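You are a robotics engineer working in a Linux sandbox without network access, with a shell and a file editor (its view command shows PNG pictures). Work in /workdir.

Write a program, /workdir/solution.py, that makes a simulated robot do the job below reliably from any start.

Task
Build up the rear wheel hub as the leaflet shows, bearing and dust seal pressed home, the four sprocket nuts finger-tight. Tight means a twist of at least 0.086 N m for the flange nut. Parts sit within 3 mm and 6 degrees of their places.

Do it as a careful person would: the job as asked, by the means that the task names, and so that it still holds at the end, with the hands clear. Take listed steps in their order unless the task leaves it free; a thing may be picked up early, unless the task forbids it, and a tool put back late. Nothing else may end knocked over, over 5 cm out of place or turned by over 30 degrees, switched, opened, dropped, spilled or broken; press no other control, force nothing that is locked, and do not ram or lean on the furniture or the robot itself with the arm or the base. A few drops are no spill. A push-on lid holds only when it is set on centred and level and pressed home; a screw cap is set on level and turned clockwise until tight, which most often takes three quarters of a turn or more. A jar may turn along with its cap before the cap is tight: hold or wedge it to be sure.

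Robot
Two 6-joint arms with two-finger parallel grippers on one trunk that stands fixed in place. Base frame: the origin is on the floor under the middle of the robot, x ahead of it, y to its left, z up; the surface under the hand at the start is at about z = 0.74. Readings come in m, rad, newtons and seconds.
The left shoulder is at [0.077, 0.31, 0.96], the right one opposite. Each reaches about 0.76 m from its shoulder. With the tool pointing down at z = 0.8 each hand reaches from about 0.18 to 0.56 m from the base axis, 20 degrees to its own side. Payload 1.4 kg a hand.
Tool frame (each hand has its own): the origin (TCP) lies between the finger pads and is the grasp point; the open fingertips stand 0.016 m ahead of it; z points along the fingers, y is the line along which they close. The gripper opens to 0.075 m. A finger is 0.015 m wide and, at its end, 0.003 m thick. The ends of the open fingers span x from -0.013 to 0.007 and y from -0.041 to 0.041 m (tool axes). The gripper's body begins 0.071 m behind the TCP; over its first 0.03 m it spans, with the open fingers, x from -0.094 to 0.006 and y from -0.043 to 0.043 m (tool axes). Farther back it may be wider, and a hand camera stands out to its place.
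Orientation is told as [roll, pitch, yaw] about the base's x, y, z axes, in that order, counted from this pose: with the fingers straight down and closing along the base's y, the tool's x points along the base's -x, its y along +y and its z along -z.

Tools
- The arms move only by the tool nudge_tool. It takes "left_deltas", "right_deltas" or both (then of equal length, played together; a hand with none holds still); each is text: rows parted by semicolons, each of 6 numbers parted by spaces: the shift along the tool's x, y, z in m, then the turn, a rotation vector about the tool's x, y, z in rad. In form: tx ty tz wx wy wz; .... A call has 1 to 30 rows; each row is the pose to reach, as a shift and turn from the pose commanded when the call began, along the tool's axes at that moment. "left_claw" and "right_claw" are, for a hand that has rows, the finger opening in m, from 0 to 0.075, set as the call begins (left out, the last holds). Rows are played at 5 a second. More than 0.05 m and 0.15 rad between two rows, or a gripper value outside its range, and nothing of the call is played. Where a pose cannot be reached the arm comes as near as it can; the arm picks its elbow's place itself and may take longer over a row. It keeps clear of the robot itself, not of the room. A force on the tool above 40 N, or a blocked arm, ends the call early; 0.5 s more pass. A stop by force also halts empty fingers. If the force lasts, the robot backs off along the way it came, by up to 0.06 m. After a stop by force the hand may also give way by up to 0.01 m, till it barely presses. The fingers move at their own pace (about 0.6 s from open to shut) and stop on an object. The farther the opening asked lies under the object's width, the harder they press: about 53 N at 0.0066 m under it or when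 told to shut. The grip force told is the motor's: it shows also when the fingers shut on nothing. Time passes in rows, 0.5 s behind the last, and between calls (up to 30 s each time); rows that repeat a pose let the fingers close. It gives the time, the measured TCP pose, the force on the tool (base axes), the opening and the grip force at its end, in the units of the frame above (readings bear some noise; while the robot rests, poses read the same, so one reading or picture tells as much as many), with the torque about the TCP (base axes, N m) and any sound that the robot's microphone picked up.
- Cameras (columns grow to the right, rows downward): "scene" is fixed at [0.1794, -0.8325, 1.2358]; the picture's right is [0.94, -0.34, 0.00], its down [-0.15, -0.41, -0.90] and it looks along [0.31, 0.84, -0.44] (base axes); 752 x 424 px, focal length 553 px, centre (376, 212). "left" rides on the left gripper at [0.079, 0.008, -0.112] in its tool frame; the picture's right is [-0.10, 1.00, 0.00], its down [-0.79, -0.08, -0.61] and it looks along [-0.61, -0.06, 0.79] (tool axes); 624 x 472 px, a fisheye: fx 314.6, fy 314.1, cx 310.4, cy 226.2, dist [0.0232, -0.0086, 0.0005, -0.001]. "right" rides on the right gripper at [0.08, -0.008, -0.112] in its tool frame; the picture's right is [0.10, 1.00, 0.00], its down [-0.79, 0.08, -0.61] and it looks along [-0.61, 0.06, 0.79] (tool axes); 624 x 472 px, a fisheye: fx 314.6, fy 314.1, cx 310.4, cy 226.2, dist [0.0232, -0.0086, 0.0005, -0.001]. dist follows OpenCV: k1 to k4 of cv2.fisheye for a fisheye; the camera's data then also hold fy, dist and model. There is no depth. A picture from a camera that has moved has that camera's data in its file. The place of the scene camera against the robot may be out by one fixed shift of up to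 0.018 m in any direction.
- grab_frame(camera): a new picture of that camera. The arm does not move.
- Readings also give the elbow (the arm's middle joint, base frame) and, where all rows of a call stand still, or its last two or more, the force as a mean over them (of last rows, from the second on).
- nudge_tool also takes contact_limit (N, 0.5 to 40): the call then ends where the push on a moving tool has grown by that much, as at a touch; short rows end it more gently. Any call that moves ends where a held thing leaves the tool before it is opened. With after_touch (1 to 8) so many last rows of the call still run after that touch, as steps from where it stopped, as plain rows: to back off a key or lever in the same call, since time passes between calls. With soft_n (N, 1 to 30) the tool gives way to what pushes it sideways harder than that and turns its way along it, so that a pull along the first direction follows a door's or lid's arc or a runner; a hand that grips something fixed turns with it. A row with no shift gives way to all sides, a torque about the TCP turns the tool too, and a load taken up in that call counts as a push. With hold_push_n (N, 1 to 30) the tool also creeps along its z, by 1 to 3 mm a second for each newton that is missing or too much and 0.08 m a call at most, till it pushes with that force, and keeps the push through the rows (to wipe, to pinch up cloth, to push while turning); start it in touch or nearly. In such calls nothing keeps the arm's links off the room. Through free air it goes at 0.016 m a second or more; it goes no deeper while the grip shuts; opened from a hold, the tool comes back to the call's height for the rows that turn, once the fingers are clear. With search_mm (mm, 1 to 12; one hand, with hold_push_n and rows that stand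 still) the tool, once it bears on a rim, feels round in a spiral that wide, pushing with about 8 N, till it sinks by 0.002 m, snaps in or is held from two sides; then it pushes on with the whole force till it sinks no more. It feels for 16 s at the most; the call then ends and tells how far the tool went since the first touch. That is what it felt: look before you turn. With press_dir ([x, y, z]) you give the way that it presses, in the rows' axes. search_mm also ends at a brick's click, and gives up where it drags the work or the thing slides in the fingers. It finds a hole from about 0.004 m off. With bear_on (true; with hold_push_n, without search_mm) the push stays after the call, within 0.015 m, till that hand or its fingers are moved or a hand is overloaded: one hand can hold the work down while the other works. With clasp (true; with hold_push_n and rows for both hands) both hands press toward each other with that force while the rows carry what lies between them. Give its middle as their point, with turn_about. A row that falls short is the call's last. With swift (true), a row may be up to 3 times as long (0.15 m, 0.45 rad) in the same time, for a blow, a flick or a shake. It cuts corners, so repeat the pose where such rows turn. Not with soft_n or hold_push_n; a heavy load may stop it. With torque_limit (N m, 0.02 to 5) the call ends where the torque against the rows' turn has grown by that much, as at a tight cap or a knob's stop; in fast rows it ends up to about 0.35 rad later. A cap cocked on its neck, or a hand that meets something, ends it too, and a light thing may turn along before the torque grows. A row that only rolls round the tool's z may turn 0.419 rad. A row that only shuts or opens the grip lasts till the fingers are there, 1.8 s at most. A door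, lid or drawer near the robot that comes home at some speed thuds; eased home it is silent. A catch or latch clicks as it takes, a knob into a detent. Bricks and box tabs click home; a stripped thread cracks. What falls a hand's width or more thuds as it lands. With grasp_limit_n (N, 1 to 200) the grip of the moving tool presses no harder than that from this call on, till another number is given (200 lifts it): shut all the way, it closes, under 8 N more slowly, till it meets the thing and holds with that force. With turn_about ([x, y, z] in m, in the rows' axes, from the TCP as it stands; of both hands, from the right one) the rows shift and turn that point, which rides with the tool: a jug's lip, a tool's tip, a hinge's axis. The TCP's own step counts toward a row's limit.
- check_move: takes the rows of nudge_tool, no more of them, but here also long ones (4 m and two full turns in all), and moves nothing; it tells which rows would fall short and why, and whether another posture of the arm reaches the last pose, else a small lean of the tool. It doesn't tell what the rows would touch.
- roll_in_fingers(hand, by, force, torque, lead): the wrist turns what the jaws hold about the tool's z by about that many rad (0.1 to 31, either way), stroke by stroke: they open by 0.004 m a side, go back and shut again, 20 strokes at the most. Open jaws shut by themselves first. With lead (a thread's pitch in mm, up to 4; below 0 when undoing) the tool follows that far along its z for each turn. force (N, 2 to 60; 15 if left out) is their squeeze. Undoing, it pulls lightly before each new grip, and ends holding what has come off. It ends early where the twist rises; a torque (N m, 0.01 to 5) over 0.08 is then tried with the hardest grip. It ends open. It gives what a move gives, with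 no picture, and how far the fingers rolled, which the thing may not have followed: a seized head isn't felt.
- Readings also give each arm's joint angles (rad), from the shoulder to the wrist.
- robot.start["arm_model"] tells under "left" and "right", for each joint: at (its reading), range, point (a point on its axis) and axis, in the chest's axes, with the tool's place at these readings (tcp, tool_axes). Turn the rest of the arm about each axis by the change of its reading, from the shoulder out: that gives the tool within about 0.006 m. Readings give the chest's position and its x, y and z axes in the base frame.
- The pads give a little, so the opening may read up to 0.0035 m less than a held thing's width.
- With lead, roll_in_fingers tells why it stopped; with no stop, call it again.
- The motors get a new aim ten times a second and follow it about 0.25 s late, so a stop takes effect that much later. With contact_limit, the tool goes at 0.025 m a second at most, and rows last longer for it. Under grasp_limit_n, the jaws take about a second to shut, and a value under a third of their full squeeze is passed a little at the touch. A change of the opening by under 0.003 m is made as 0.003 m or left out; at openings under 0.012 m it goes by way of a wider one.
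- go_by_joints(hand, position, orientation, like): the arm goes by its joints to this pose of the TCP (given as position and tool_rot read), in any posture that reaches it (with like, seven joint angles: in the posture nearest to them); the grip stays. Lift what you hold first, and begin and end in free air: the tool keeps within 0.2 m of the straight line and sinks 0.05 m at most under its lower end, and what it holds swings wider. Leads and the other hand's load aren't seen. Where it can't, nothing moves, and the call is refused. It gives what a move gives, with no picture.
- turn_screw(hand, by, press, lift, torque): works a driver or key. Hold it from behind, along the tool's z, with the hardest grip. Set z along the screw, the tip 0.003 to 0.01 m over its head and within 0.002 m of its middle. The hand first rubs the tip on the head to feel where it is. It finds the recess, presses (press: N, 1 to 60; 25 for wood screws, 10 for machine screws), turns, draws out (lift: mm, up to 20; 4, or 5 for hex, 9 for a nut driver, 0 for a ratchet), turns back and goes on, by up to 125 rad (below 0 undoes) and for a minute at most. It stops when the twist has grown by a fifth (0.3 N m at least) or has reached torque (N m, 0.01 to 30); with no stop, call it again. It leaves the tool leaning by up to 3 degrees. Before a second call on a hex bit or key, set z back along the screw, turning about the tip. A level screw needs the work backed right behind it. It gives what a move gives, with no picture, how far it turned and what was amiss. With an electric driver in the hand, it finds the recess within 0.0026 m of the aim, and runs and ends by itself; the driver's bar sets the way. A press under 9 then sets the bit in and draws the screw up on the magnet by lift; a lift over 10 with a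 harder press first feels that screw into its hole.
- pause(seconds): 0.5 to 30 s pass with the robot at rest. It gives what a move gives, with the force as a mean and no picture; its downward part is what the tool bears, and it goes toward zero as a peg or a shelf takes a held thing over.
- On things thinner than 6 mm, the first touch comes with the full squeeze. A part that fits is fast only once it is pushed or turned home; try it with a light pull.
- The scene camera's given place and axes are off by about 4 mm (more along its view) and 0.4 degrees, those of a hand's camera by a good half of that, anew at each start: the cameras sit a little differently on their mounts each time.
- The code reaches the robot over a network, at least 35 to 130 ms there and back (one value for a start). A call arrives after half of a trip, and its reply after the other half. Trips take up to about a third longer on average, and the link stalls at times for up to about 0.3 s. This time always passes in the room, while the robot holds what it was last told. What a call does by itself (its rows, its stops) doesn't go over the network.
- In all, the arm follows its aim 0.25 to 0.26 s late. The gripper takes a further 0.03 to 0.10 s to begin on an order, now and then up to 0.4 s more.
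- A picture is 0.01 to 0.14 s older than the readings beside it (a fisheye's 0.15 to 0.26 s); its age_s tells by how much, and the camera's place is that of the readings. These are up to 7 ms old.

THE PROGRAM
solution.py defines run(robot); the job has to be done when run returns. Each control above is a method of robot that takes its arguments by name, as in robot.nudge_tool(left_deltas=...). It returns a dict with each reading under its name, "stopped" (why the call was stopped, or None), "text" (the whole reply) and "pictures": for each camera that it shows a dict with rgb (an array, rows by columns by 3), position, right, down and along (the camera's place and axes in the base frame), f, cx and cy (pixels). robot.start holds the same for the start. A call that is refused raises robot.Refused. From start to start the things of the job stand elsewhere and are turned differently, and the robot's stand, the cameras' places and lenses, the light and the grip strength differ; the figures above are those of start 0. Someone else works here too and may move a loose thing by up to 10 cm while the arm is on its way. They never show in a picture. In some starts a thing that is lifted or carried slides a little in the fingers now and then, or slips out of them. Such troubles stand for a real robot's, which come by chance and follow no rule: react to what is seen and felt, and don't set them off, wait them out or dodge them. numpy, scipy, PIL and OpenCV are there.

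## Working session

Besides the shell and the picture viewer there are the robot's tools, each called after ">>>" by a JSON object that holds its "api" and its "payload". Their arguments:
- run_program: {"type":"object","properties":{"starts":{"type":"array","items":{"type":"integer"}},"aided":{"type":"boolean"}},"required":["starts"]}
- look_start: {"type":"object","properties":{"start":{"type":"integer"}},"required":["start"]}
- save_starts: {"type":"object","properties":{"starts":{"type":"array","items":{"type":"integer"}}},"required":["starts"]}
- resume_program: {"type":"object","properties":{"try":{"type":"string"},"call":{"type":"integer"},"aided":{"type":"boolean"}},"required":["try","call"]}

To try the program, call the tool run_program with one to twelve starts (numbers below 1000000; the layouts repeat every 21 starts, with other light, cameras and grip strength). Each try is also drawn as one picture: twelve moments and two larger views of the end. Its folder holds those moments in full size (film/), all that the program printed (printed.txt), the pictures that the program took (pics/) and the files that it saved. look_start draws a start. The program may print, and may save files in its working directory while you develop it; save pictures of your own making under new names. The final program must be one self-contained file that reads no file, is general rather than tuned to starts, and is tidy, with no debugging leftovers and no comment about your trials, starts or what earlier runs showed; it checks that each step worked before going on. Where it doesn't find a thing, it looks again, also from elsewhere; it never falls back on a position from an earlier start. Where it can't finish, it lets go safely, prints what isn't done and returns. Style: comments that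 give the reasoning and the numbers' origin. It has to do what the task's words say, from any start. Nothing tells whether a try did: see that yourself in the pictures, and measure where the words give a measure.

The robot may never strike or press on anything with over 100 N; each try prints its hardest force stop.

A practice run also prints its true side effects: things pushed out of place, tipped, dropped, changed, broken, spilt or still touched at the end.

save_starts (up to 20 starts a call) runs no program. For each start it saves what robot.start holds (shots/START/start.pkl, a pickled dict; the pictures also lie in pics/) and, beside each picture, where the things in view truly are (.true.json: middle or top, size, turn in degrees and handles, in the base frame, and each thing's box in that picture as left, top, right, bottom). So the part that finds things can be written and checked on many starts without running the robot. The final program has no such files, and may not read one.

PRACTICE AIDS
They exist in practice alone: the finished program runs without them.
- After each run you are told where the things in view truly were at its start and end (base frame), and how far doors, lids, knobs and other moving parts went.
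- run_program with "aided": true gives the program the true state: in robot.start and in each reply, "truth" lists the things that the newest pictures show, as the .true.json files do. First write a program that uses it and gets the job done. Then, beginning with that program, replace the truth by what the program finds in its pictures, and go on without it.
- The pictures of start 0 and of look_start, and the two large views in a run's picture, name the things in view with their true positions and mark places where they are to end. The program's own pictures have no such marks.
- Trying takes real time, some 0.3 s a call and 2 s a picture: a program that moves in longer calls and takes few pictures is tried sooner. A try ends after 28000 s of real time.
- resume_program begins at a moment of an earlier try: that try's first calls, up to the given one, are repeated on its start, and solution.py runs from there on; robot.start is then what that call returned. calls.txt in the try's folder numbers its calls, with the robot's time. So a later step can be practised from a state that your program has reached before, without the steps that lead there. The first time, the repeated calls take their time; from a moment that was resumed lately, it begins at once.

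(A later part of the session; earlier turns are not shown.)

```bash
cd /workdir; wc -l src/*; cat dev/mk.sh
```

```text
    99 src/a_geometry.py
   177 src/b_shapes.py
   205 src/c_view.py
   214 src/d_arm.py
   460 src/e_bench.py
   367 src/f_hand.py
   776 src/g_job.py
  2298 total
#!/bin/bash
# dev build: mk.sh "{'until':3}"   final build: mk.sh final
cd /workdir
if [ "$1" = final ]; then cat src/[a-z]_*.py | grep -v '^ *LOG(' > solution.py; else cat src/[a-z]_*.py dev/log.py > solution.py; echo "CFG=${1:-dict()}" >> solution.py; fi
python -m py_compile solution.py
```

```bash
cd /workdir; cat src/g_job.py
```

```text
# ---------------------------------------------------------------- the job

Plan = collections.namedtuple("Plan", "cost hand part grasp width goal")
# Heights of a part's foot over that of its base (the hub, later the carrier), in mm: at home, resting on the rim of its
# hole, where it is let down to, and below which it may be let go, if no more than `astray`. Small parts first feel for
# the rim, `aside` from the hole. The seal's rubber clings to the rim while it is held, and drops in once it is let go.
# In its place a part matches its picture by at least `match`; a bare stud half matches a nut.
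Seat = collections.namedtuple("Seat", "home rim low inside aside astray match", defaults=(0, 4, DOUBTFUL))
SEATS = {TUBES: Seat(15, 49.7, 42, 46.5, 5), BEARINGS: Seat(50, 61.5, 52, 58.8, 5), DAMPERS: Seat(38, 62, 46, 57),
         CARRIERS: Seat(45.5, 61.5, 45, 50), UNITS: Seat(45.5, 61.5, 45, 50), SPROCKETS: Seat(24.3, 41, 38, 39.7),
         NUTS: Seat(30.3, 41, 37, 39.9, 6.5, astray=2, match=SURE), SEALS: Seat(29, 37, 32, 38.5, astray=1.3),
         COLLARS: Seat(29, 36, 29, 33, 5, match=0.52)}
HOVER = 5.5                      # how many mm over the rim a part is lined up
# A hole takes a part from 1.5 mm off. If the pictures mislead by more, landing at these shifts makes up for it.
DITHER = np.array([(0, 0), (0, 0), (1.3, 0), (-1.3, 0), (0, 1.3), (0, -1.3)]) * MM
POCKETS = [turn(z=yaw + np.pi / 4) @ shift(POCKET * MM) for yaw in QUARTERS]
CROSSWISE = [shift(*np.array(STUDS[index]) * MM) for index in (0, 2, 1, 3)]
# Places to look at, on each hand's side.
SURVEY = [(0.4, 0.45), (0.64, 0.45), (0.68, 0.16), (0.54, 0.02), (0.4, 0.13)]
TRIES = 12                       # how often a step is begun before it is given up
NUT_RANGE = 0.42                 # within this of a shoulder, upright fingers reach all studs of the hub
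PITCH, STROKE, NUT_CLAW = 1.25 * MM, 120 * DEG, 22 * MM
# How far apart the fingertips stand to press on a part, and the forces that they try. Above 40 N the robot stops.
PUSH_FIT = (4, *range(10, 39, 4))
PRESSES = {TUBES: (0.012, (3, 6)), BEARINGS: (0.027, PUSH_FIT), DAMPERS: (0.03, (3, 6)), CARRIERS: (0.042, (4, 10, 16)),
           UNITS: (0.042, (4, 10)), SPROCKETS: (0.06, (3, 6)), SEALS: (0.028, PUSH_FIT), COLLARS: (0.014, (3, 8, 14))}
# Pushes (down, x, y) that rock the carrier to and fro, too lightly to slide the hub on the bench.
ROCKING = [(12, 0, 0)] + [(12, side * force * np.cos(way), side * force * np.sin(way))
                          for force in (6, 9, 11) for way in np.arange(4) * np.pi / 4 for side in (1, -1)]


class Job:
    def __init__(self, robot):
        self.bench, readings = Bench(), dict(robot.start)
        self.refusal = robot.Refused
        self.hands = [Hand(robot, side, readings, self.bench) for side in SHOULDERS]
        self.base = None             # the part that the next ones are lined up with
        self.base_yaw = 0.0          # its turn as last seen with nothing in the way
        self.base_seen = True        # whether the last look at it found it
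        self.site = None             # where the hub is to be built up
        self.rack = None             # where the sprocket's rack is, and where the sprocket is to be drawn to
        self.latest = None, None     # the part that was last put in, and its place
        self.pending = None          # the same, as long as it may not be home yet

    def use(self, hand):
        """Gets the other hand out of the way."""
        for other in self.hands:
            if other is not hand:
                other.park()
        return hand

    def nearest_hand(self, place):
        return min(self.hands, key=lambda hand: hand.range(place))

    # -- getting to know the arms and the bench

    def get_bearings(self):
        self.bench.parts, calibration, views = [], Calibration(self.hands), []
        for hand in self.hands:
            views += [self.use(hand).look_at((x, y * np.sign(SHOULDERS[hand.side][1]), TABLE), (0.33, 0.38, 0.44))
                      for x, y in SURVEY]
        for view in views[::2]:
            calibration.add_fingers(view)
        hub = self.spot_hub(views, calibration)
        for hand in self.hands[::-1]:
            views += self.circle_hub(self.use(hand), hub, calibration)
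        self.map_bench(views, hub)
        # Parts to both sides of the hub extend the calibration over the bench.
        for part in self.bench.all(CARRIERS) + self.bench.all(DAMPERS):
            for view in self.bench.best_views(views, part.kind, part.pose, part)[:8]:
                fit = self.bench.refine(view, part.shape, part.pose, spread(10, 10, 5, 8), 8, part)
                if fit.match > SURE:
                    calibration.add(view, fit, part)
        misses = calibration.solve()
        LOG("cal", np.percentile(misses, (50, 75, 90, 100)), len(misses))
        # With six values each, sightings that agree have squared misses of up to some 20.
        if np.percentile(misses, 85) > 50:
            raise Setback("the pictures don't agree on where the arms are")
        self.map_bench(views, hub)
        LOG("missing", [kind.name for kind in self.bench.missing()], self.bench.leaflet)
        # Nothing is to be stood on a part that has been overlooked.
        for kind in self.bench.missing():
            self.look_for(kind, kind.count)
        LOG("missing", [kind.name for kind in self.bench.missing()])

    def spot_hub(self, views, calibration):
        """Finds the hub while the cameras' places are still degrees off."""
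        found = []
        for view in sorted(views, key=lambda view: abs(view.eye[1])):
            for _, guess in itertools.islice(self.bench.patches([view], HUBS), 4):
                if self.bench.best_views([view], HUBS, guess):
                    found.append((view.seek(HUB, guess, 30), view))
            if found and max(fit.match for fit, _ in found) > SURE:
                fit, view = max(found, key=lambda pair: pair[0].match)
                self.base = Part(HUBS, fit.pose)
                self.bench.parts.append(self.base)
                calibration.add(view, fit, self.base)
                calibration.solve()
                return self.base
        raise Setback("the hub isn't to be seen")

    def circle_hub(self, hand, hub, calibration):
        """Looks at the hub from postures that differ as much as they can, and calibrates the arm on it."""
        for farthest, lean in ((0.3, 0.65), (0.35, 0.75), (0.45, 0.85)):
            poses = hand.vantages(hub.pose[:3, 3] + 0.05 * UP, np.arange(0.2, farthest + 0.01, 0.05),
                                  (-1.1, -0.55, 0, 0.55, 1.1), (-0.8, 0, 0.8))
            poses = poses[(poses[:, 2, 3] > TABLE + 0.135) & (poses[:, 2, 2] < -np.cos(lean))]
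            if len(poses) > 15:
                break
        joints, order, views = hand.solve(poses) * [2, 2, 2, 1.5, 1.5, 0.7], [0], []
        while len(order) < min(8, len(poses)):
            order.append(length(joints[:, None] - joints[order]).min(axis=1).argmax())
        for pose in poses[sorted(order, key=lambda index: joints[index, 5]) if len(poses) else []]:
            hand.travel(pose, 0.05, rest=4)
            view = hand.look()
            fit = view.seek(HUB, hub.pose, 60)
            LOG("circle", hand.side, fit.match, offset(hub.pose, fit.pose))
            if fit.match > SURE:
                calibration.add(view, fit, hub)
                calibration.add_fingers(view)
                calibration.solve()
                views.append(view)
        if len(views) < 3:
            raise Setback("too few views of the hub")
        return views

    def map_bench(self, views, hub):
        for view in views:
            view.locate()
        self.bench.parts = [hub]
        self.bench.chart(views)
        self.bench.search(views)
        self.rack = next(([part.pose[:2, 3]] * 2 for part in self.bench.all(SPROCKETS)), None)

    def look_for(self, kind, count, last=None, looks=30):
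        """Looks until so many parts of a kind are known: where one was last or may be, then ever farther away."""
        anywhere = [np.array([x, y]) for x in (0.4, 0.55, 0.7) for y in np.arange(-0.6, 0.55, 0.16)]
        anywhere.sort(key=lambda place: -self.bench.gaps(place) if last is None else length(place - last))
        views, seen, distances = [], [], (0.22 if kind.radius < 0.02 else 0.26, 0.3, 0.35, 0.42)
        while len(self.bench.all(kind)) < count:
            hints = [place for _, which, place in sorted(self.bench.hints, key=lambda hint: -hint[0])
                     if which is kind and (last is None or length(place - last) < 0.2)]
            places = [place for place in [last] + hints + anywhere
                      if place is not None and all(length(place - done) > 0.04 for done in seen)]
            if not places or len(seen) == looks:
                return False
            seen.append(places[0])
            try:
                views.append(self.use(self.nearest_hand(places[0])).look_at((*places[0], TABLE), distances))
            except Setback as setback:
                print("Setback:", setback)
                continue
            self.bench.review(views[-1])
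            self.bench.search(views[-3:])
            LOG("find", kind.name, places[0], [kind.name for kind in self.bench.missing()])
        return True

    def look_aloft(self, kind, place, least):
        """Looks from two sides for a part that has fallen onto others near this place. Returns whether it is there."""
        known = len(self.bench.all(kind))
        if self.bench.gaps(place) < kind.radius + 0.06:
            hand, point = self.use(self.nearest_hand(place)), (*place, TABLE + HUB.height)
            views = [hand.look_at(point, (0.2, 0.24, 0.28, 0.34), swing) for swing in (0.8, -0.8)]
            self.bench.search(views)
            part = len(self.bench.all(kind)) == known and self.bench.search_aloft(views, kind, place, least)
            if part and self.mislaid(kind):
                if length(offset(self.base.pose @ self.latest[1], part.pose)[:2]) < 2.5 * MM:
                    self.resume(part)
        return len(self.bench.all(kind)) > known

    def mislaid(self, kind):
        """Whether the part that was last put in is of this kind, and has been missed in its place."""
        part, _ = self.latest
        return part and part.kind is kind and part not in self.bench.parts

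    def resume(self, part):
        """Takes that part to be in its place after all."""
        part.fitted, self.pending, self.latest = True, (part, self.latest[1]), (None, None)

    def look_for_lost(self):
        """A part that lies where it isn't known might be knocked over, so it is looked for at once."""
        while self.bench.lost:
            kind, place = self.bench.lost[0]
            count = min(len(self.bench.all(kind)) + 1, kind.count)
            try:
                # Among other parts much matches by chance: at first only a clear find counts there.
                if not self.look_for(kind, count, place, 1) and not self.look_aloft(kind, place, SURE + 0.04):
                    self.look_for(kind, count, place, 6)
            finally:
                self.bench.lost.pop(0)

    def find(self, kind):
        """The parts of a kind that are still to be fitted; at least one."""
        self.look_for_lost()
        if not self.look_for(kind, sum(part.fitted for part in self.bench.all(kind)) + 1):
            if not self.look_aloft(kind, self.base.pose[:2, 3], SURE - 0.08) and self.mislaid(kind):
                self.bench.parts.append(self.latest[0])
                self.resume(self.latest[0])
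            raise Setback(f"no {kind.name} lies on the bench")
        return [part for part in self.bench.all(kind) if not part.fitted]

    # -- making room

    def in_the_way(self, sites):
        """For each loose part: whether it keeps the hub from being drawn to each of these sites."""
        start, blocking = self.base.pose[:2, 3], {}
        for part in self.bench.parts:
            if part is not self.base:
                gaps = [np.minimum(off_line(disc[:2], start, sites) - 0.012, length(sites - disc[:2]) - 0.02) - disc[2]
                        for disc in part.discs()]
                blocking[part] = np.min(gaps, axis=0) < HUBS.radius
        return blocking

    def choose_site(self):
        """A place where one hand reaches all studs upright and the other as many as can be, with little in the way."""
        awkward = [part.pose[:2, 3] for part in self.bench.parts if part.kind in (HUBS, NUTS, CARRIERS, SPROCKETS)]
        main = self.nearest_hand(np.mean(awkward, axis=0))
        other = self.hands[1 - self.hands.index(main)]
        inside = self.bench.margin[::2, ::2] > 0.06
        sites, margins = GRID[::2, ::2][inside], self.bench.margin[::2, ::2][inside]
        costs = (200 * np.maximum(main.range(sites) - NUT_RANGE + 0.005, 0)
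                 + 25 * np.maximum(other.range(sites) - 0.46, 0)
                 + 60 * np.maximum(0.08 - margins, 0) + 2 * length(sites - self.base.pose[:2, 3]))
        costs += sum(blocks * (1 + part.kind.weight / 3) for part, blocks in self.in_the_way(sites).items())
        self.site = sites[costs.argmin()]
        LOG("site", self.site, costs.min(), self.base.pose[:2, 3])

    def spots(self, part):
        """Free places for a part in all its turns, as costs and poses; those near the hub's site cost least."""
        # A part that is tipped out needs room to fall.
        places, radius = GRID[::8, ::8], part.kind.radius + 0.02 * bool(part.kind.flips)
        room = np.minimum(self.bench.gaps(places, part),
                          off_line(places, self.base.pose[:2, 3], self.site) - HUBS.radius - 0.015) - radius
        if self.rack is not None and part.kind is not SPROCKETS:
            room = np.minimum(room, off_line(places, *self.rack) - radius - 0.11)
        edge, way = self.bench.margin[::8, ::8] - radius, length(places - part.pose[:2, 3])
        far = np.min([hand.range(places) + max(hand.range(self.site) - 0.48, 0) * 2 for hand in self.hands], axis=0)
        costs = (6 * np.maximum(far - 0.44, 0) + 15 * np.maximum(0.05 - room, 0) + 10 * np.maximum(0.05 - edge, 0)
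                 + 0.5 * way)
        free = (room > 0.02) & (edge > 0.012) & (way > 0.04) & (far < 0.68)
        spins = ALL_TURNS[::2]
        poses = np.array([upright((*place, TABLE)) @ spins for place in places[free]]).reshape(-1, 4, 4)
        return np.repeat(costs[free], len(spins)), poses

    def plans(self, hands, part, starts, goals, extra=0, leans=LEANS, rough=False):
        """From each pose in `starts`, the easiest way to bring a part to one of the goals, which may cost `extra`.

        For a part that is slid, each goal is a row of poses along its way.
        """
        ways = goals.reshape(len(goals), -1, 4, 4)
        grasps, widths, leans, prices = part.kind.grasps(leans, rough)
        # Over a part that lies on others the fingers can't keep clear of those. They only go where they dig in least.
< truncated lines 255-491 >
...ys as it lands, and does so alike the next time.
            drift += 0.7 * (np.clip(below[:2] - above[:2], -2.5 * MM, 2.5 * MM) - drift)
        raise Setback(f"the {kind.name} doesn't go in")

    def put_in(self, hand, place):
        """Brings the held part to its place and lets go of it there."""
        seat = SEATS[hand.part.kind]
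        self.gauge(hand, place, 25, hand.carry_over(self.base.pose @ place @ shift(z=(seat.rim + HOVER) * MM)))
        try:
            self.lower(hand, place)
        except Setback:
            # What slips out of the fingers this near its place is first looked for in it.
            if not hand.slipped():
                raise
        hand.part.fitted = True
        self.pending = self.latest = hand.part, place
        hand.let_go(self.base.pose @ place @ shift(z=seat.home * MM))
        hand.rise()

    # -- getting parts home

    def height_of(self, view):
        """How far above home the part that was last put in sits; None, if it doesn't show."""
        part, place = self.pending
        home, others = self.base.pose @ place @ shift(z=SEATS[part.kind].home * MM), self.bench.around(part.pose, part)
        yaws, doubt = (NUTS.yaws(), spread(0.4, 2, 1.5, 10)) if part.kind is NUTS else ([0], spread(0.4, 2, 1.5, 1))
        fits = [view.fit(part.shape, home @ upright((0, 0, lift * MM), yaw), doubt, others)
                for lift in np.arange(0, SEATS[part.kind].rim - SEATS[part.kind].home + 2, 2.5) for yaw in yaws]
        fit = best_fit(fits)
        height = (inverse(home) @ fit.pose)[2, 3]
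        LOG("height", part, height, fit, view)
        if fit.match > SEATS[part.kind].match:
            part.pose = fit.pose
            return height
        return None

    def check(self, hand, pose):
        """The height of the part last put in, seen from above this pose of the tool; if need be from other sides."""
        for roll in (0, 0.7, -0.7):
            if roll == 0 or hand.slack(self.base.pose @ shift(z=0.03) @ pose @ turn(z=roll)) > 0.05:
                height = self.height_of(self.visit(hand, pose @ turn(z=roll), SHUT))
                if height is not None:
                    return height
        return self.miss_pending()

    def miss_pending(self):
        (part, _), self.pending = self.pending, None
        self.bench.lose(part)
        raise Setback(f"the {part.kind.name} isn't in its place")

    def pressing(self, top, kind):
        """The hand, and its pose in the base's frame, that set the fingertips most upright on this point of it."""
        # An arm that reaches far is too soft for a push fit: it is stopped as blocked at some 30 N.
        hands = [self.nearest_hand(self.base.pose[:2, 3])] if kind in (BEARINGS, SEALS) else self.hands
        poses = np.array([top @ spin @ tool_pose((0, 0, 0), 0, lean) @ shift(z=-TIPS)
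                          for lean in LEANS[:7] for spin in ALL_TURNS[::12 if kind is DAMPERS else 1]])
        costs = np.array([hand.effort(shift(z=0.02) @ self.base.pose @ poses, PRESSES[kind][0], 0.015, *self.fitted())
                          + 3 * length(poses[:, :2, 2]) + 0.3 * hand.parked() for hand in hands])
        if np.isinf(costs.min()):
            raise Setback("no way to press")
        side, best = np.unravel_index(costs.argmin(), costs.shape)
        return hands[side], poses[best]

    def press(self, part, hand, pose, opening, forces, proud=0.0):
        """Presses with the tool at this pose on the base, harder and harder until the part snaps.

        The part may stand higher than that by `proud`. Returns how far above the pose the tool stays.
        """
        hand.travel(shift(z=proud + 0.015) @ self.base.pose @ pose, opening, rest=0)
        hand.arrive(shift(z=proud + 8 * MM) @ self.base.pose @ pose)
        hand.creep(shift(z=-2 * MM) @ self.base.pose @ pose)
        for force in forces:
            stop = hand.bear(*np.atleast_1d(force))
            LOG("press", str(np.round(force)), part.fast, offset(self.base.pose @ pose, hand.pose()))
            if stop or part.fast:
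                break
        hand.bear(2)
        view = hand.look()
        self.see_base(view, 10)
        height = apply(inverse(self.base.pose) @ view.tool, (0, 0, TIPS))[2] - apply(pose, (0, 0, TIPS))[2]
        LOG("tips", height / MM)
        hand.bear(0)
        hand.rise()
        return height

    def seat(self, kind, places):
        """Puts a part of this kind into one of these places, and sees that it is home."""
        if not self.pending:
            self.put_in(*self.fetch(kind, places, self.hands, kind.leans[:4 if kind is SEALS else 6]))
        part, place = self.pending
        opening, forces = PRESSES[kind]
        top = place @ shift(z=SEATS[kind].home * MM + part.shape.height)
        hand, pose = self.pressing(top, kind)
        felt = np.inf
        for attempt in range(4):
            if kind is DAMPERS:
                # Black in a dark pocket shows its height poorly, and it may hang on a rib: it is pushed and felt for.
                self.visit(hand, pose, SHUT)
                felt = self.press(part, hand, pose, opening, np.multiply(forces, 1 + attempt / 2), 0.02)
                if felt < -6 * MM:
                    self.miss_pending()
                home = felt < 2.5 * MM
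                part.pose = self.base.pose @ place @ shift(z=SEATS[kind].home * MM + (0 if home else felt))
            else:
                # A picture gives a small part's height only to 3 mm; the fingertips that have pressed on it do better.
                # A push fit stands only 1 mm proud before it is pressed: its snap tells, or else the hardest push.
                height = self.check(hand, pose)
                fast = kind not in (BEARINGS, SEALS) or part.fast or attempt > 1 and felt < 3.5 * MM
                home = fast and (height < 3 * MM or felt < 3.5 * MM)
                if not home and attempt < 3:
                    felt = height + self.press(part, hand, shift(z=height) @ pose, opening, forces)
            if home:
                part.fast, self.pending = True, None
                return part
        part.fitted, part.jammed, part.level, self.pending = False, True, part.pose[2, 3] + MM, None
        raise Setback(f"the {kind.name} doesn't sit right, and has to come out again")

    def fit_tube(self):
        # Someone may have moved the hub again. While it is empty, it can be drawn back.
        if not self.pending and (not self.base.fitted or length(self.base.pose[:2, 3] - self.site) > 0.03):
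            self.base.fitted = False
            self.draw_hub_near()
        self.seat(TUBES, [np.eye(4)])

    def fit_damper(self):
        filled = [part.pose[:2, 3] for part in self.bench.all(DAMPERS) if part.fitted]
        self.seat(DAMPERS, [place for place in POCKETS
                            if all(length((self.base.pose @ place)[:2, 3] - at) > 0.02 for at in filled)])

    def fit_carrier(self, kind=CARRIERS):
        self.base = self.seat(kind, [np.eye(4)])
        self.base.level = TABLE + SEATS[CARRIERS].home * MM

    def fit_sprocket(self):
        self.seat(SPROCKETS, [np.eye(4)])
        self.base.shape = CROWN

    def fit_nut(self, stud):
        """Sets a nut on a stud and runs it down, a third of a turn a stroke."""
        hand, at, home = self.nearest_hand(self.base.pose[:2, 3]), (self.base.pose @ stud)[:3, 3], SEATS[NUTS].home * MM
        # A stroke is centred on the middle of the wrist's roll. There the arm reaches least far, and may have to lean.
        ahead = heading(at - SHOULDERS[hand.side])
        lean = next((lean for lean in LEANS[:3] if hand.slack(tool_pose(at + 0.075 * UP, ahead, lean)) > 0.1), LEANS[3])
        start = stud @ turn(z=ahead + STROKE / 2 - yaw_of(self.base.pose))
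        if not self.pending:
            self.fetch(NUTS, [stud], [hand], (lean,))
            self.put_in(hand, start @ turn(z=-heading(-inverse(hand.grip)[:3, 0])))
        grasp = tool_pose((0, 0, home + 5.5 * MM), 0, lean) @ shift(z=-TIPS)

        def swept(share):
            """The tool's pose when so much of a stroke is done."""
            return self.base.pose @ start @ upright((0, 0, max(height - share * PITCH / 3, 0)), -share * STROKE) @ grasp

        height = self.check(hand, start @ grasp)
        hand.travel(shift(z=0.02) @ swept(0), NUT_CLAW, rest=0)
        hand.arrive(swept(0))
        trim = np.zeros(3)
        for count in range(1, 31):
            tight = self.twist(hand, swept)
            if not 9.5 * MM < hand.opening() < 18 * MM:
                raise Setback("the fingers miss the nut")
            if tight:
                hand.work_jaws(NUT_CLAW)
                hand.rise()
                if self.check(hand, start @ grasp) > 3.5 * MM:
                    raise Setback("the nut is tight before it is down")
                self.pending = None
                return
            height -= PITCH / 3
            back = [hand.solve(shift(*trim * min(2 - 2 * share, 1)) @ swept(share))
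                    for share in np.r_[np.linspace(1, 0, 17)[1:], 0]]
            hand.move([hand.aim] * 2 + hand.through(back, 0.02), NUT_CLAW)
            # Friction and sag leave the way back some millimetres short, alike each time.
            trim = np.clip(trim + 0.5 * offset(hand.pose(), swept(0))[:3], -5 * MM, 5 * MM)
            LOG("stroke", count, height, offset(swept(0), hand.pose()))
            if count % 3 == 0:
                view = hand.look()
                self.see_base(view, 15)
                height = self.height_of(view) or height
        raise Setback("the nut doesn't run down")

    @staticmethod
    def twist(hand, swept):
        """One stroke with the fingers shut. Returns whether the nut has become tight."""
        shares = np.r_[np.linspace(0, 1, 17)[1:], 1]
        path = [hand.aim] * 3 + hand.through([hand.solve(swept(share)) for share in shares], 0.02)
        while hand.play(path, 0, torque_limit=0.15):
            # The roll joint gives 0.1 rad per N m and has 0.1 N m of friction, so a lag of 0.033 rad is a twist of over
            # 0.2 N m: more than twice what the job asks for.
            here = hand.pose()
            for angle in np.arange(1, 13) * 0.025:
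                hand.move([hand.solve(here @ turn(z=angle))] * 2, 0)
                LOG("lag", angle, (hand.aim - hand.joints())[5], hand.readings[hand.side + "_wrist_torque"][2])
                if (hand.aim - hand.joints())[5] > 0.033:
                    return True
            done = offset(hand.pose(), swept(0))[5] / STROKE
            path = hand.through([hand.solve(swept(share)) for share in shares if share > done], 0.02)
        return False

    def secure_bearing(self):
        """A jolt through the carrier can pop the bearing. Rocking the carrier under pressure mostly works it home.

        Otherwise the carrier comes off, with all that is on it, for the bearing to be pressed by itself.
        """
        (hub,), (bearing,), opening = self.bench.all(HUBS), self.bench.all(BEARINGS), PRESSES[SEALS][0]
        for _ in range(3):
            if not bearing.fast and self.base is not hub:
                hand, pose = self.pressing(shift(z=SEATS[SEALS].home * MM + SEAL.height), SEALS)
                self.visit(hand, pose, SHUT)
                self.press(bearing, hand, pose, opening, ROCKING)
        if not bearing.fast and self.base is not hub:
            self.bench.unite(self.base)
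            self.base = hub
        if not bearing.fast and not self.pending:
            while (unit := self.find(UNITS)[0]).level > TABLE:
                self.set_aside(unit, self.fitting(UNITS, [np.eye(4)], self.hands, UNITS.leans))
            self.pending = bearing, np.eye(4)
        if self.pending and self.pending[0] is bearing:
            self.seat(BEARINGS, [np.eye(4)])
        if self.base is hub:
            self.fit_carrier(UNITS)
        if not bearing.fast:
            raise Setback("the bearing has come loose again")

    # -- carrying on after setbacks

    def recover(self):
        """Frees the hands (a part that is still held is stood on the bench), and looks for what got lost."""
        for hand in self.hands:
            part = hand.part
            if part and (hand.slipped() or (hand.pose() @ hand.grip)[2, 3] < TABLE + 0.015):
                self.bench.lose(hand.let_go(hand.pose() @ hand.grip))
            elif part:
                hand.rise()
                costs, goals = self.spots(part)
                costs += hand.effort(goals @ inverse(hand.grip), hand.width + 0.01, 0.02)
                hand.set_down(goals[costs.argmin()])
                # It may not have gone in because it isn't what it was taken for, or not that way up.
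                self.bench.lose(part)
            elif hand.readings[hand.side + "_grip_force"] > 3:
                hand.work_jaws(hand.opening() + GAP)
            hand.rise()
        if not self.base_seen:
            # From 0.35 m the search in one picture covers the 0.1 m by which someone may have moved it.
            place = self.base.pose[:3, 3]
            self.see_base(self.use(self.nearest_hand(place[:2])).look_at(place, (0.35, 0.42, 0.3)), 25)
        self.look_for_lost()

    def persevere(self, step):
        """Does a step, with fresh tries after setbacks. Returns whether it got done."""
        for hand in self.hands:
            hand.tried = []
        for _ in range(TRIES):
            try:
                self.recover()
                step()
                return True
            except (Setback, self.refusal, ValueError) as setback:
                # A misleading picture can leave nothing to choose from, or nothing to solve: that is a setback too.
                LOG("error", setback)
                print("Setback:", setback)
        return False

    def withdraw(self):
        for hand in self.hands:
            hand.park()

    def steps(self):
        """The leaflet's steps, in its order."""
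        centre = [np.eye(4)]
        return ([("finding the parts", self.get_bearings), ("drawing the hub near", self.draw_hub_near),
                 ("distance tube", self.fit_tube), ("bearing", lambda: self.seat(BEARINGS, centre))]
                + [(f"damper {number}", self.fit_damper) for number in (1, 2, 3, 4)]
                + [("carrier", self.fit_carrier), ("sprocket", self.fit_sprocket)]
                + [(f"nut {number}", functools.partial(self.fit_nut, stud)) for number, stud in enumerate(CROSSWISE, 1)]
                + [("dust seal", lambda: self.seat(SEALS, centre)), ("bearing still fast", self.secure_bearing),
                   ("collar", lambda: self.seat(COLLARS, centre)), ("bearing fast at the end", self.secure_bearing)])


def run(robot):
    job = Job(robot)
    left = job.steps()
    while left and job.persevere(left[0][1]):
        print("Done:", left.pop(0)[0])
    job.persevere(job.withdraw)
    print("Not done: " + ", ".join(name for name, _ in left) if left else "The hub is built up.")
```

```bash
cd /workdir; sed -n 250,495p src/g_job.py
```

```text
        For a part that is slid, each goal is a row of poses along its way.
        """
        ways = goals.reshape(len(goals), -1, 4, 4)
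        grasps, widths, leans, prices = part.kind.grasps(leans, rough)
        # Over a part that lies on others the fingers can't keep clear of those. They only go where they dig in least.
        aloft, but = part.level > TABLE, [part]
        if aloft:
            relief = self.bench.relief(part)
            but += [other for other in self.bench.parts
                    if length(other.pose[:2, 3] - part.pose[:2, 3]) < other.kind.radius + part.kind.radius]
        plans = [Plan(np.inf, *[None] * 5)] * len(starts)
        for hand in hands:
            def taking(picks):
                poses = starts[:, None] @ grasps[picks]
                return (hand.effort(poses, widths[picks] + GAP, 0.03, *but) + 0.4 * hand.blinded(poses, *but)
                        + 0.25 * hand.repeats(poses)
                        + (100 * hand.digs(poses, widths[picks] + GAP, relief) if aloft else 0))

            def putting(picks):
                efforts = hand.effort(ways[:, :, None] @ grasps[picks], widths[picks] + 0.01, 0.02, *but)
                return (efforts.max(axis=1).T + extra).T

            # The end with the fewer poses tells which grasps of each lean are worth trying at the other.
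            costs = prices + (taking if len(starts) < len(goals) else putting)(slice(None)).min(axis=0)
            few = 200 // max(len(starts), len(goals)) + 3
            picks = [index for value in set(leans)
                     for index in np.argsort(np.where(leans == value, costs, np.inf))[:few]
                     if leans[index] == value and np.isfinite(costs[index])]
            if picks:
                ends = putting(picks)
                for start, totals in enumerate(taking(picks) + prices[picks] + ends.min(axis=0)):
                    best = totals.argmin()
                    if totals[best] < plans[start].cost:
                        plans[start] = Plan(totals[best], hand, part, grasps[picks[best]], widths[picks[best]],
                                            ways[ends[:, best].argmin(), -1])
        return plans

    def best_move(self, part, goals, costs, leans):
        """The easiest plan that takes a part to one of many goals, trying the cheapest goals first."""
        starts = part.pose @ part.kind.likenesses() if part.kind.flips else part.pose[None]
        for best in np.array_split(costs.argsort(), len(costs) // 500 + 1) if len(costs) else []:
            plans = self.plans(self.hands, part, starts, goals[best], costs[best], leans, rough=True)
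            plan, start = min(zip(plans, starts), key=lambda pair: pair[0].cost)
            if plan.hand:
                part.pose = start
                return plan
        return None

    def slide(self, part, goals, costs):
        """Drags a heavy part to one of these goals that no other part keeps it from. Returns whether it could."""
        runs = offset(part.pose, goals) * [1, 1, 0, 0, 0, 1]
        ways = np.array([[moved(part.pose, run * share) for share in (0.25, 0.5, 0.75, 1)] for run in runs])
        room = min(self.bench.gaps(part.pose[:2, 3], part), part.kind.radius + 0.008)
        free = self.bench.gaps(ways[..., :2, 3], part).min(axis=1) > room - MM
        plan = self.best_move(part, ways[free], costs[free], LEANS)
        if plan:
            LOG("drag", plan)
            self.use(plan.hand).take(part, plan.grasp, plan.width)
            plan.hand.drag(plan.goal)
        return bool(plan)

    def set_aside(self, part, onward=None, depth=2):
        """Moves a part to a free place from where `onward` costs little, and turns it over if it has fallen.

        If it can't be lifted, it is dragged or raked nearer, or its nearest neighbour is moved.
        """
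        costs, goals = self.spots(part)
        if part.kind.flips:
            flipped = np.concatenate([shift(z=2 * MM) @ goals @ flip for flip in part.kind.flips])
            prices = np.add.outer(np.linspace(0, 0.5, len(part.kind.flips)), costs).ravel()
            plan = self.best_move(part, flipped, prices, FLIP_LEANS)
            if plan:
                LOG("flip", plan)
                self.use(plan.hand).take(part, plan.grasp, plan.width)
                return plan.hand.tip_out(plan.goal)
        elif onward and len(goals):
            # A light part may get there in several moves.
            dearest = np.inf if part.kind is SPROCKETS else 2.5
            costs += 1.5 * np.minimum([plan.cost for plan in onward(part, goals)], dearest)
        plan, hand = self.best_move(part, goals, costs, part.kind.leans), self.nearest_hand(part.pose[:2, 3])
        if plan:
            LOG("ferry", plan)
            self.use(plan.hand).take(part, plan.grasp, plan.width)
            return plan.hand.set_down(plan.goal)
        lane = [part.pose[:2, 3]] * 2
        if part.kind is SPROCKETS and len(goals):
            unturned = abs(offset(part.pose, goals)[:, 5]) < 0.3
            if self.slide(part, goals[unturned], costs[unturned]):
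                return None
            lane = self.rack = [lane[0], goals[costs.argmin(), :2, 3]]
        elif hand.range(lane[0]) > 0.62 and self.use(hand).rake(part):
            return None
        gaps = {other: off_line(other.pose[:2, 3], *lane) - other.kind.radius for other in self.bench.parts
                if other is not part and other is not self.base and not other.fitted}
        # What lies farther off than the hand is long can't be what hinders it.
        if not depth or min(gaps.values(), default=1) > part.kind.radius + 0.15:
            raise Setback(f"no way to take the {part.kind.name}")
        return self.set_aside(min(gaps, key=gaps.get), None, depth - 1)

    def draw_hub_near(self):
        """The hub stands beyond the reach of upright fingers, so it is slid to the front of the bench."""
        self.base, = self.find(HUBS)
        self.choose_site()
        hub, tolerance = self.base, 8 * MM
        for _ in range(14):
            self.look_for_lost()
            blocking = [part for part, blocks in self.in_the_way(self.site).items() if blocks]
            if length(hub.pose[:2, 3] - self.site) < tolerance:
                hub.fitted = True
                return
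            if blocking:
                self.set_aside(min(blocking, key=lambda part: part.kind.weight + part.pose[0, 3]))
                continue
            yaws = np.arange(-2, 3) * 0.3
            # The soft arm trails by some 7 mm as it drags.
            way, tolerance = self.site - hub.pose[:2, 3], tolerance + 3 * MM
            goals = np.array([upright((*self.site + way / length(way) * 7 * MM, TABLE), yaw_of(hub.pose) + yaw)
                              for yaw in yaws])
            if not self.slide(hub, goals, 0.3 * abs(yaws)):
                raise Setback("no way to take hold of the hub")
        raise Setback("the hub doesn't get to its place")

    # -- putting parts in

    def fitted(self):
        return [part for part in self.bench.parts if part.fitted]

    def see_base(self, view, pixels, *held):
        """Takes the base's pose from a view, and that of the parts on it along with it."""
        base, fitted = self.base, self.fitted()
        riders = [part for part in fitted
                  if part is not base and (part.kind is not SPROCKETS or base.shape is not CROWN)]
        if UNIT in [shape for shape, _ in held] + [part.shape for part in riders]:
            return               # It covers the hub.

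        def others(pose):
            change = pose @ inverse(base.pose)
            return [(part.shape, change @ part.pose) for part in riders] + self.bench.around(pose, *fitted) + list(held)

        def fit_from(start):
            return view.fit(base.shape, start, spread(3, 2, 0.6, 0.5 if held else 3), others(start), reach=5)

        # A held part hides the studs or ribs that tell the turn.
        guess = upright((*base.pose[:2, 3], base.level), self.base_yaw if held else yaw_of(base.pose))
        fit = best_fit(map(fit_from, (guess, view.slide(base.shape, guess, pixels, others(guess)))))
        if not held:
            if fit.match < DOUBTFUL + 0.1:
                fit = best_fit([fit, view.seek(base.shape, guess, 130)])
            fits = [fit] + [fit_from(upright((*fit.pose[:2, 3], base.level), yaw_of(guess) + yaw))
                            for yaw in QUARTER_TURN]
            # Ribs or studs that match add at least 0.05; where they are covered, the turn is let be.
            fit = max(fits, key=lambda fit: fit.match - 0.025 * (abs(offset(guess, fit.pose)[5]) > 3 * DEG))
        LOG("base", view, fit, others(fit.pose), held)
        self.base_seen = fit.match > DOUBTFUL
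        if not self.base_seen:
            raise Setback("the hub isn't where it was")
        self.base_yaw = self.base_yaw if held else yaw_of(fit.pose)
        change = fit.pose @ inverse(base.pose)
        for part in fitted:
            part.pose = change @ part.pose

    def visit(self, hand, pose, opening):
        """Looks at the base from above this pose of the tool on it. The two arms see it some millimetres apart."""
        pose = self.use(hand).climb(self.base.pose @ pose, self.bench.skyline() + 0.02)[-1]
        hand.travel(pose, opening, rest=4)
        view = hand.look()
        self.see_base(view, 25)
        return view

    def fitting(self, kind, places, hands, leans):
        """A function that plans how a part of this kind gets from each of some poses to above one of these places."""
        hovering = shift(z=(SEATS[kind].rim + HOVER) * MM) @ (ALL_TURNS if kind is NUTS else kind.likenesses())
        goals = np.concatenate([self.base.pose @ place @ hovering for place in places])
        return lambda part, starts: self.plans(hands, part, starts, goals, leans=leans)

    def fetch(self, kind, places, hands, leans):
        """Takes a part for one of these places on the base. Returns the hand, and the place as the part has it."""
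        for _ in range(7):
            # One that sits askew on the hub comes off first, and is stood on the bench to be taken level.
            loose, onward = self.find(kind), self.fitting(kind, places, hands, leans)
            loose = [part for part in loose if part.level > TABLE] or loose
            plans = [onward(part, part.pose[None])[0] for part in loose if part.kind is kind and part.level == TABLE]
            plan = min(plans, key=lambda plan: plan.cost, default=None)
            if plan and plan.cost < 1.0:
                LOG("fetch", plan)
                goal = inverse(self.base.pose) @ plan.goal
                self.visit(plan.hand, goal @ plan.grasp, SHUT)
                plan.hand.take(plan.part, plan.grasp, plan.width)
                return plan.hand, goal @ shift(z=-(SEATS[kind].rim + HOVER) * MM)
            self.set_aside(min(loose, key=lambda part: length(part.pose[:2, 3] - self.site)), onward)
        raise Setback(f"no way to bring the {kind.name}")

    def gauge(self, hand, place, pixels=5, view=None):
        """From one view: the held part's shift and turn from its place."""
        view = view or hand.look()
        held = hand.see_held(view, *self.bench.around(self.base.pose))
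        self.see_base(view, pixels, (hand.part.shape, held.pose))
        miss = offset(np.eye(4), inverse(self.base.pose @ place) @ held.pose)
        LOG("gauge", miss, held, view, hand)
        return miss

    def land(self, hand, place, height, low):
        """Lets the held part down from one height over its place to another, bearing lightly on what it meets."""
        hand.creep(shift(z=low - height) @ hand.pose())
        hand.bear(2.5)
        return self.gauge(hand, place)

    def touch_off(self, hand, place):
        """A picture gives a small part's range poorly. Resting it on the rim, whose height is known, mends that."""
        seat = SEATS[hand.part.kind]
        hand.arrive(self.base.pose @ place @ shift(z=(seat.rim + HOVER + 2) * MM) @ inverse(hand.grip)
                    @ shift(y=seat.aside * MM))
        miss = self.land(hand, place, self.gauge(hand, place)[2], (seat.rim - 3) * MM)
        excess, ray = miss[2] - seat.rim * MM, hand.grip[:3, 3] - hand.mount()[:3, 3]
        LOG("touch", excess / MM)
        if abs(excess) < 5 * MM and abs(length(miss[:2]) - seat.aside * MM) < 3.5 * MM:
            hand.grip = shift(*ray * excess / -(hand.pose()[2, :3] @ ray)) @ hand.grip

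    def line_up(self, hand, place):
        """Brings the held part over a place. Friction scatters the arrivals by a millimetre, so it takes a few."""
        kind = hand.part.kind
        hover, keyed = (SEATS[kind].rim + HOVER) * MM, kind.turns and kind is not NUTS
        for tolerance in np.array([0.6, 0.7, 0.8, 1.0, 1.2, 1.5, 2, 3]) * MM:
            hand.arrive(self.base.pose @ place @ shift(z=hover) @ inverse(hand.grip))
            miss = self.gauge(hand, place)
            if length(miss[:2]) + keyed * abs(miss[5]) * 0.02 < tolerance and abs(miss[2] - hover) < 4 * MM:
                return miss
        raise Setback(f"the {kind.name} doesn't line up")

    def lower(self, hand, place):
        """Lets the held part down until it is seen to have gone into its place."""
        kind, seat = hand.part.kind, SEATS[hand.part.kind]
        if seat.aside:
            self.touch_off(hand, place)
        drift = np.zeros(2)
        for dither in DITHER:
            target = place @ shift(*dither - drift)
            above = self.line_up(hand, target)
            below = self.land(hand, target, above[2], seat.low * MM)
            if below[2] < seat.inside * MM and length(below[:2] + dither - drift) < seat.astray * MM:
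                return
            # The soft arm slips sideways as it lands, and does so alike the next time.
            drift += 0.7 * (np.clip(below[:2] - above[:2], -2.5 * MM, 2.5 * MM) - drift)
        raise Setback(f"the {kind.name} doesn't go in")

    def put_in(self, hand, place):
```

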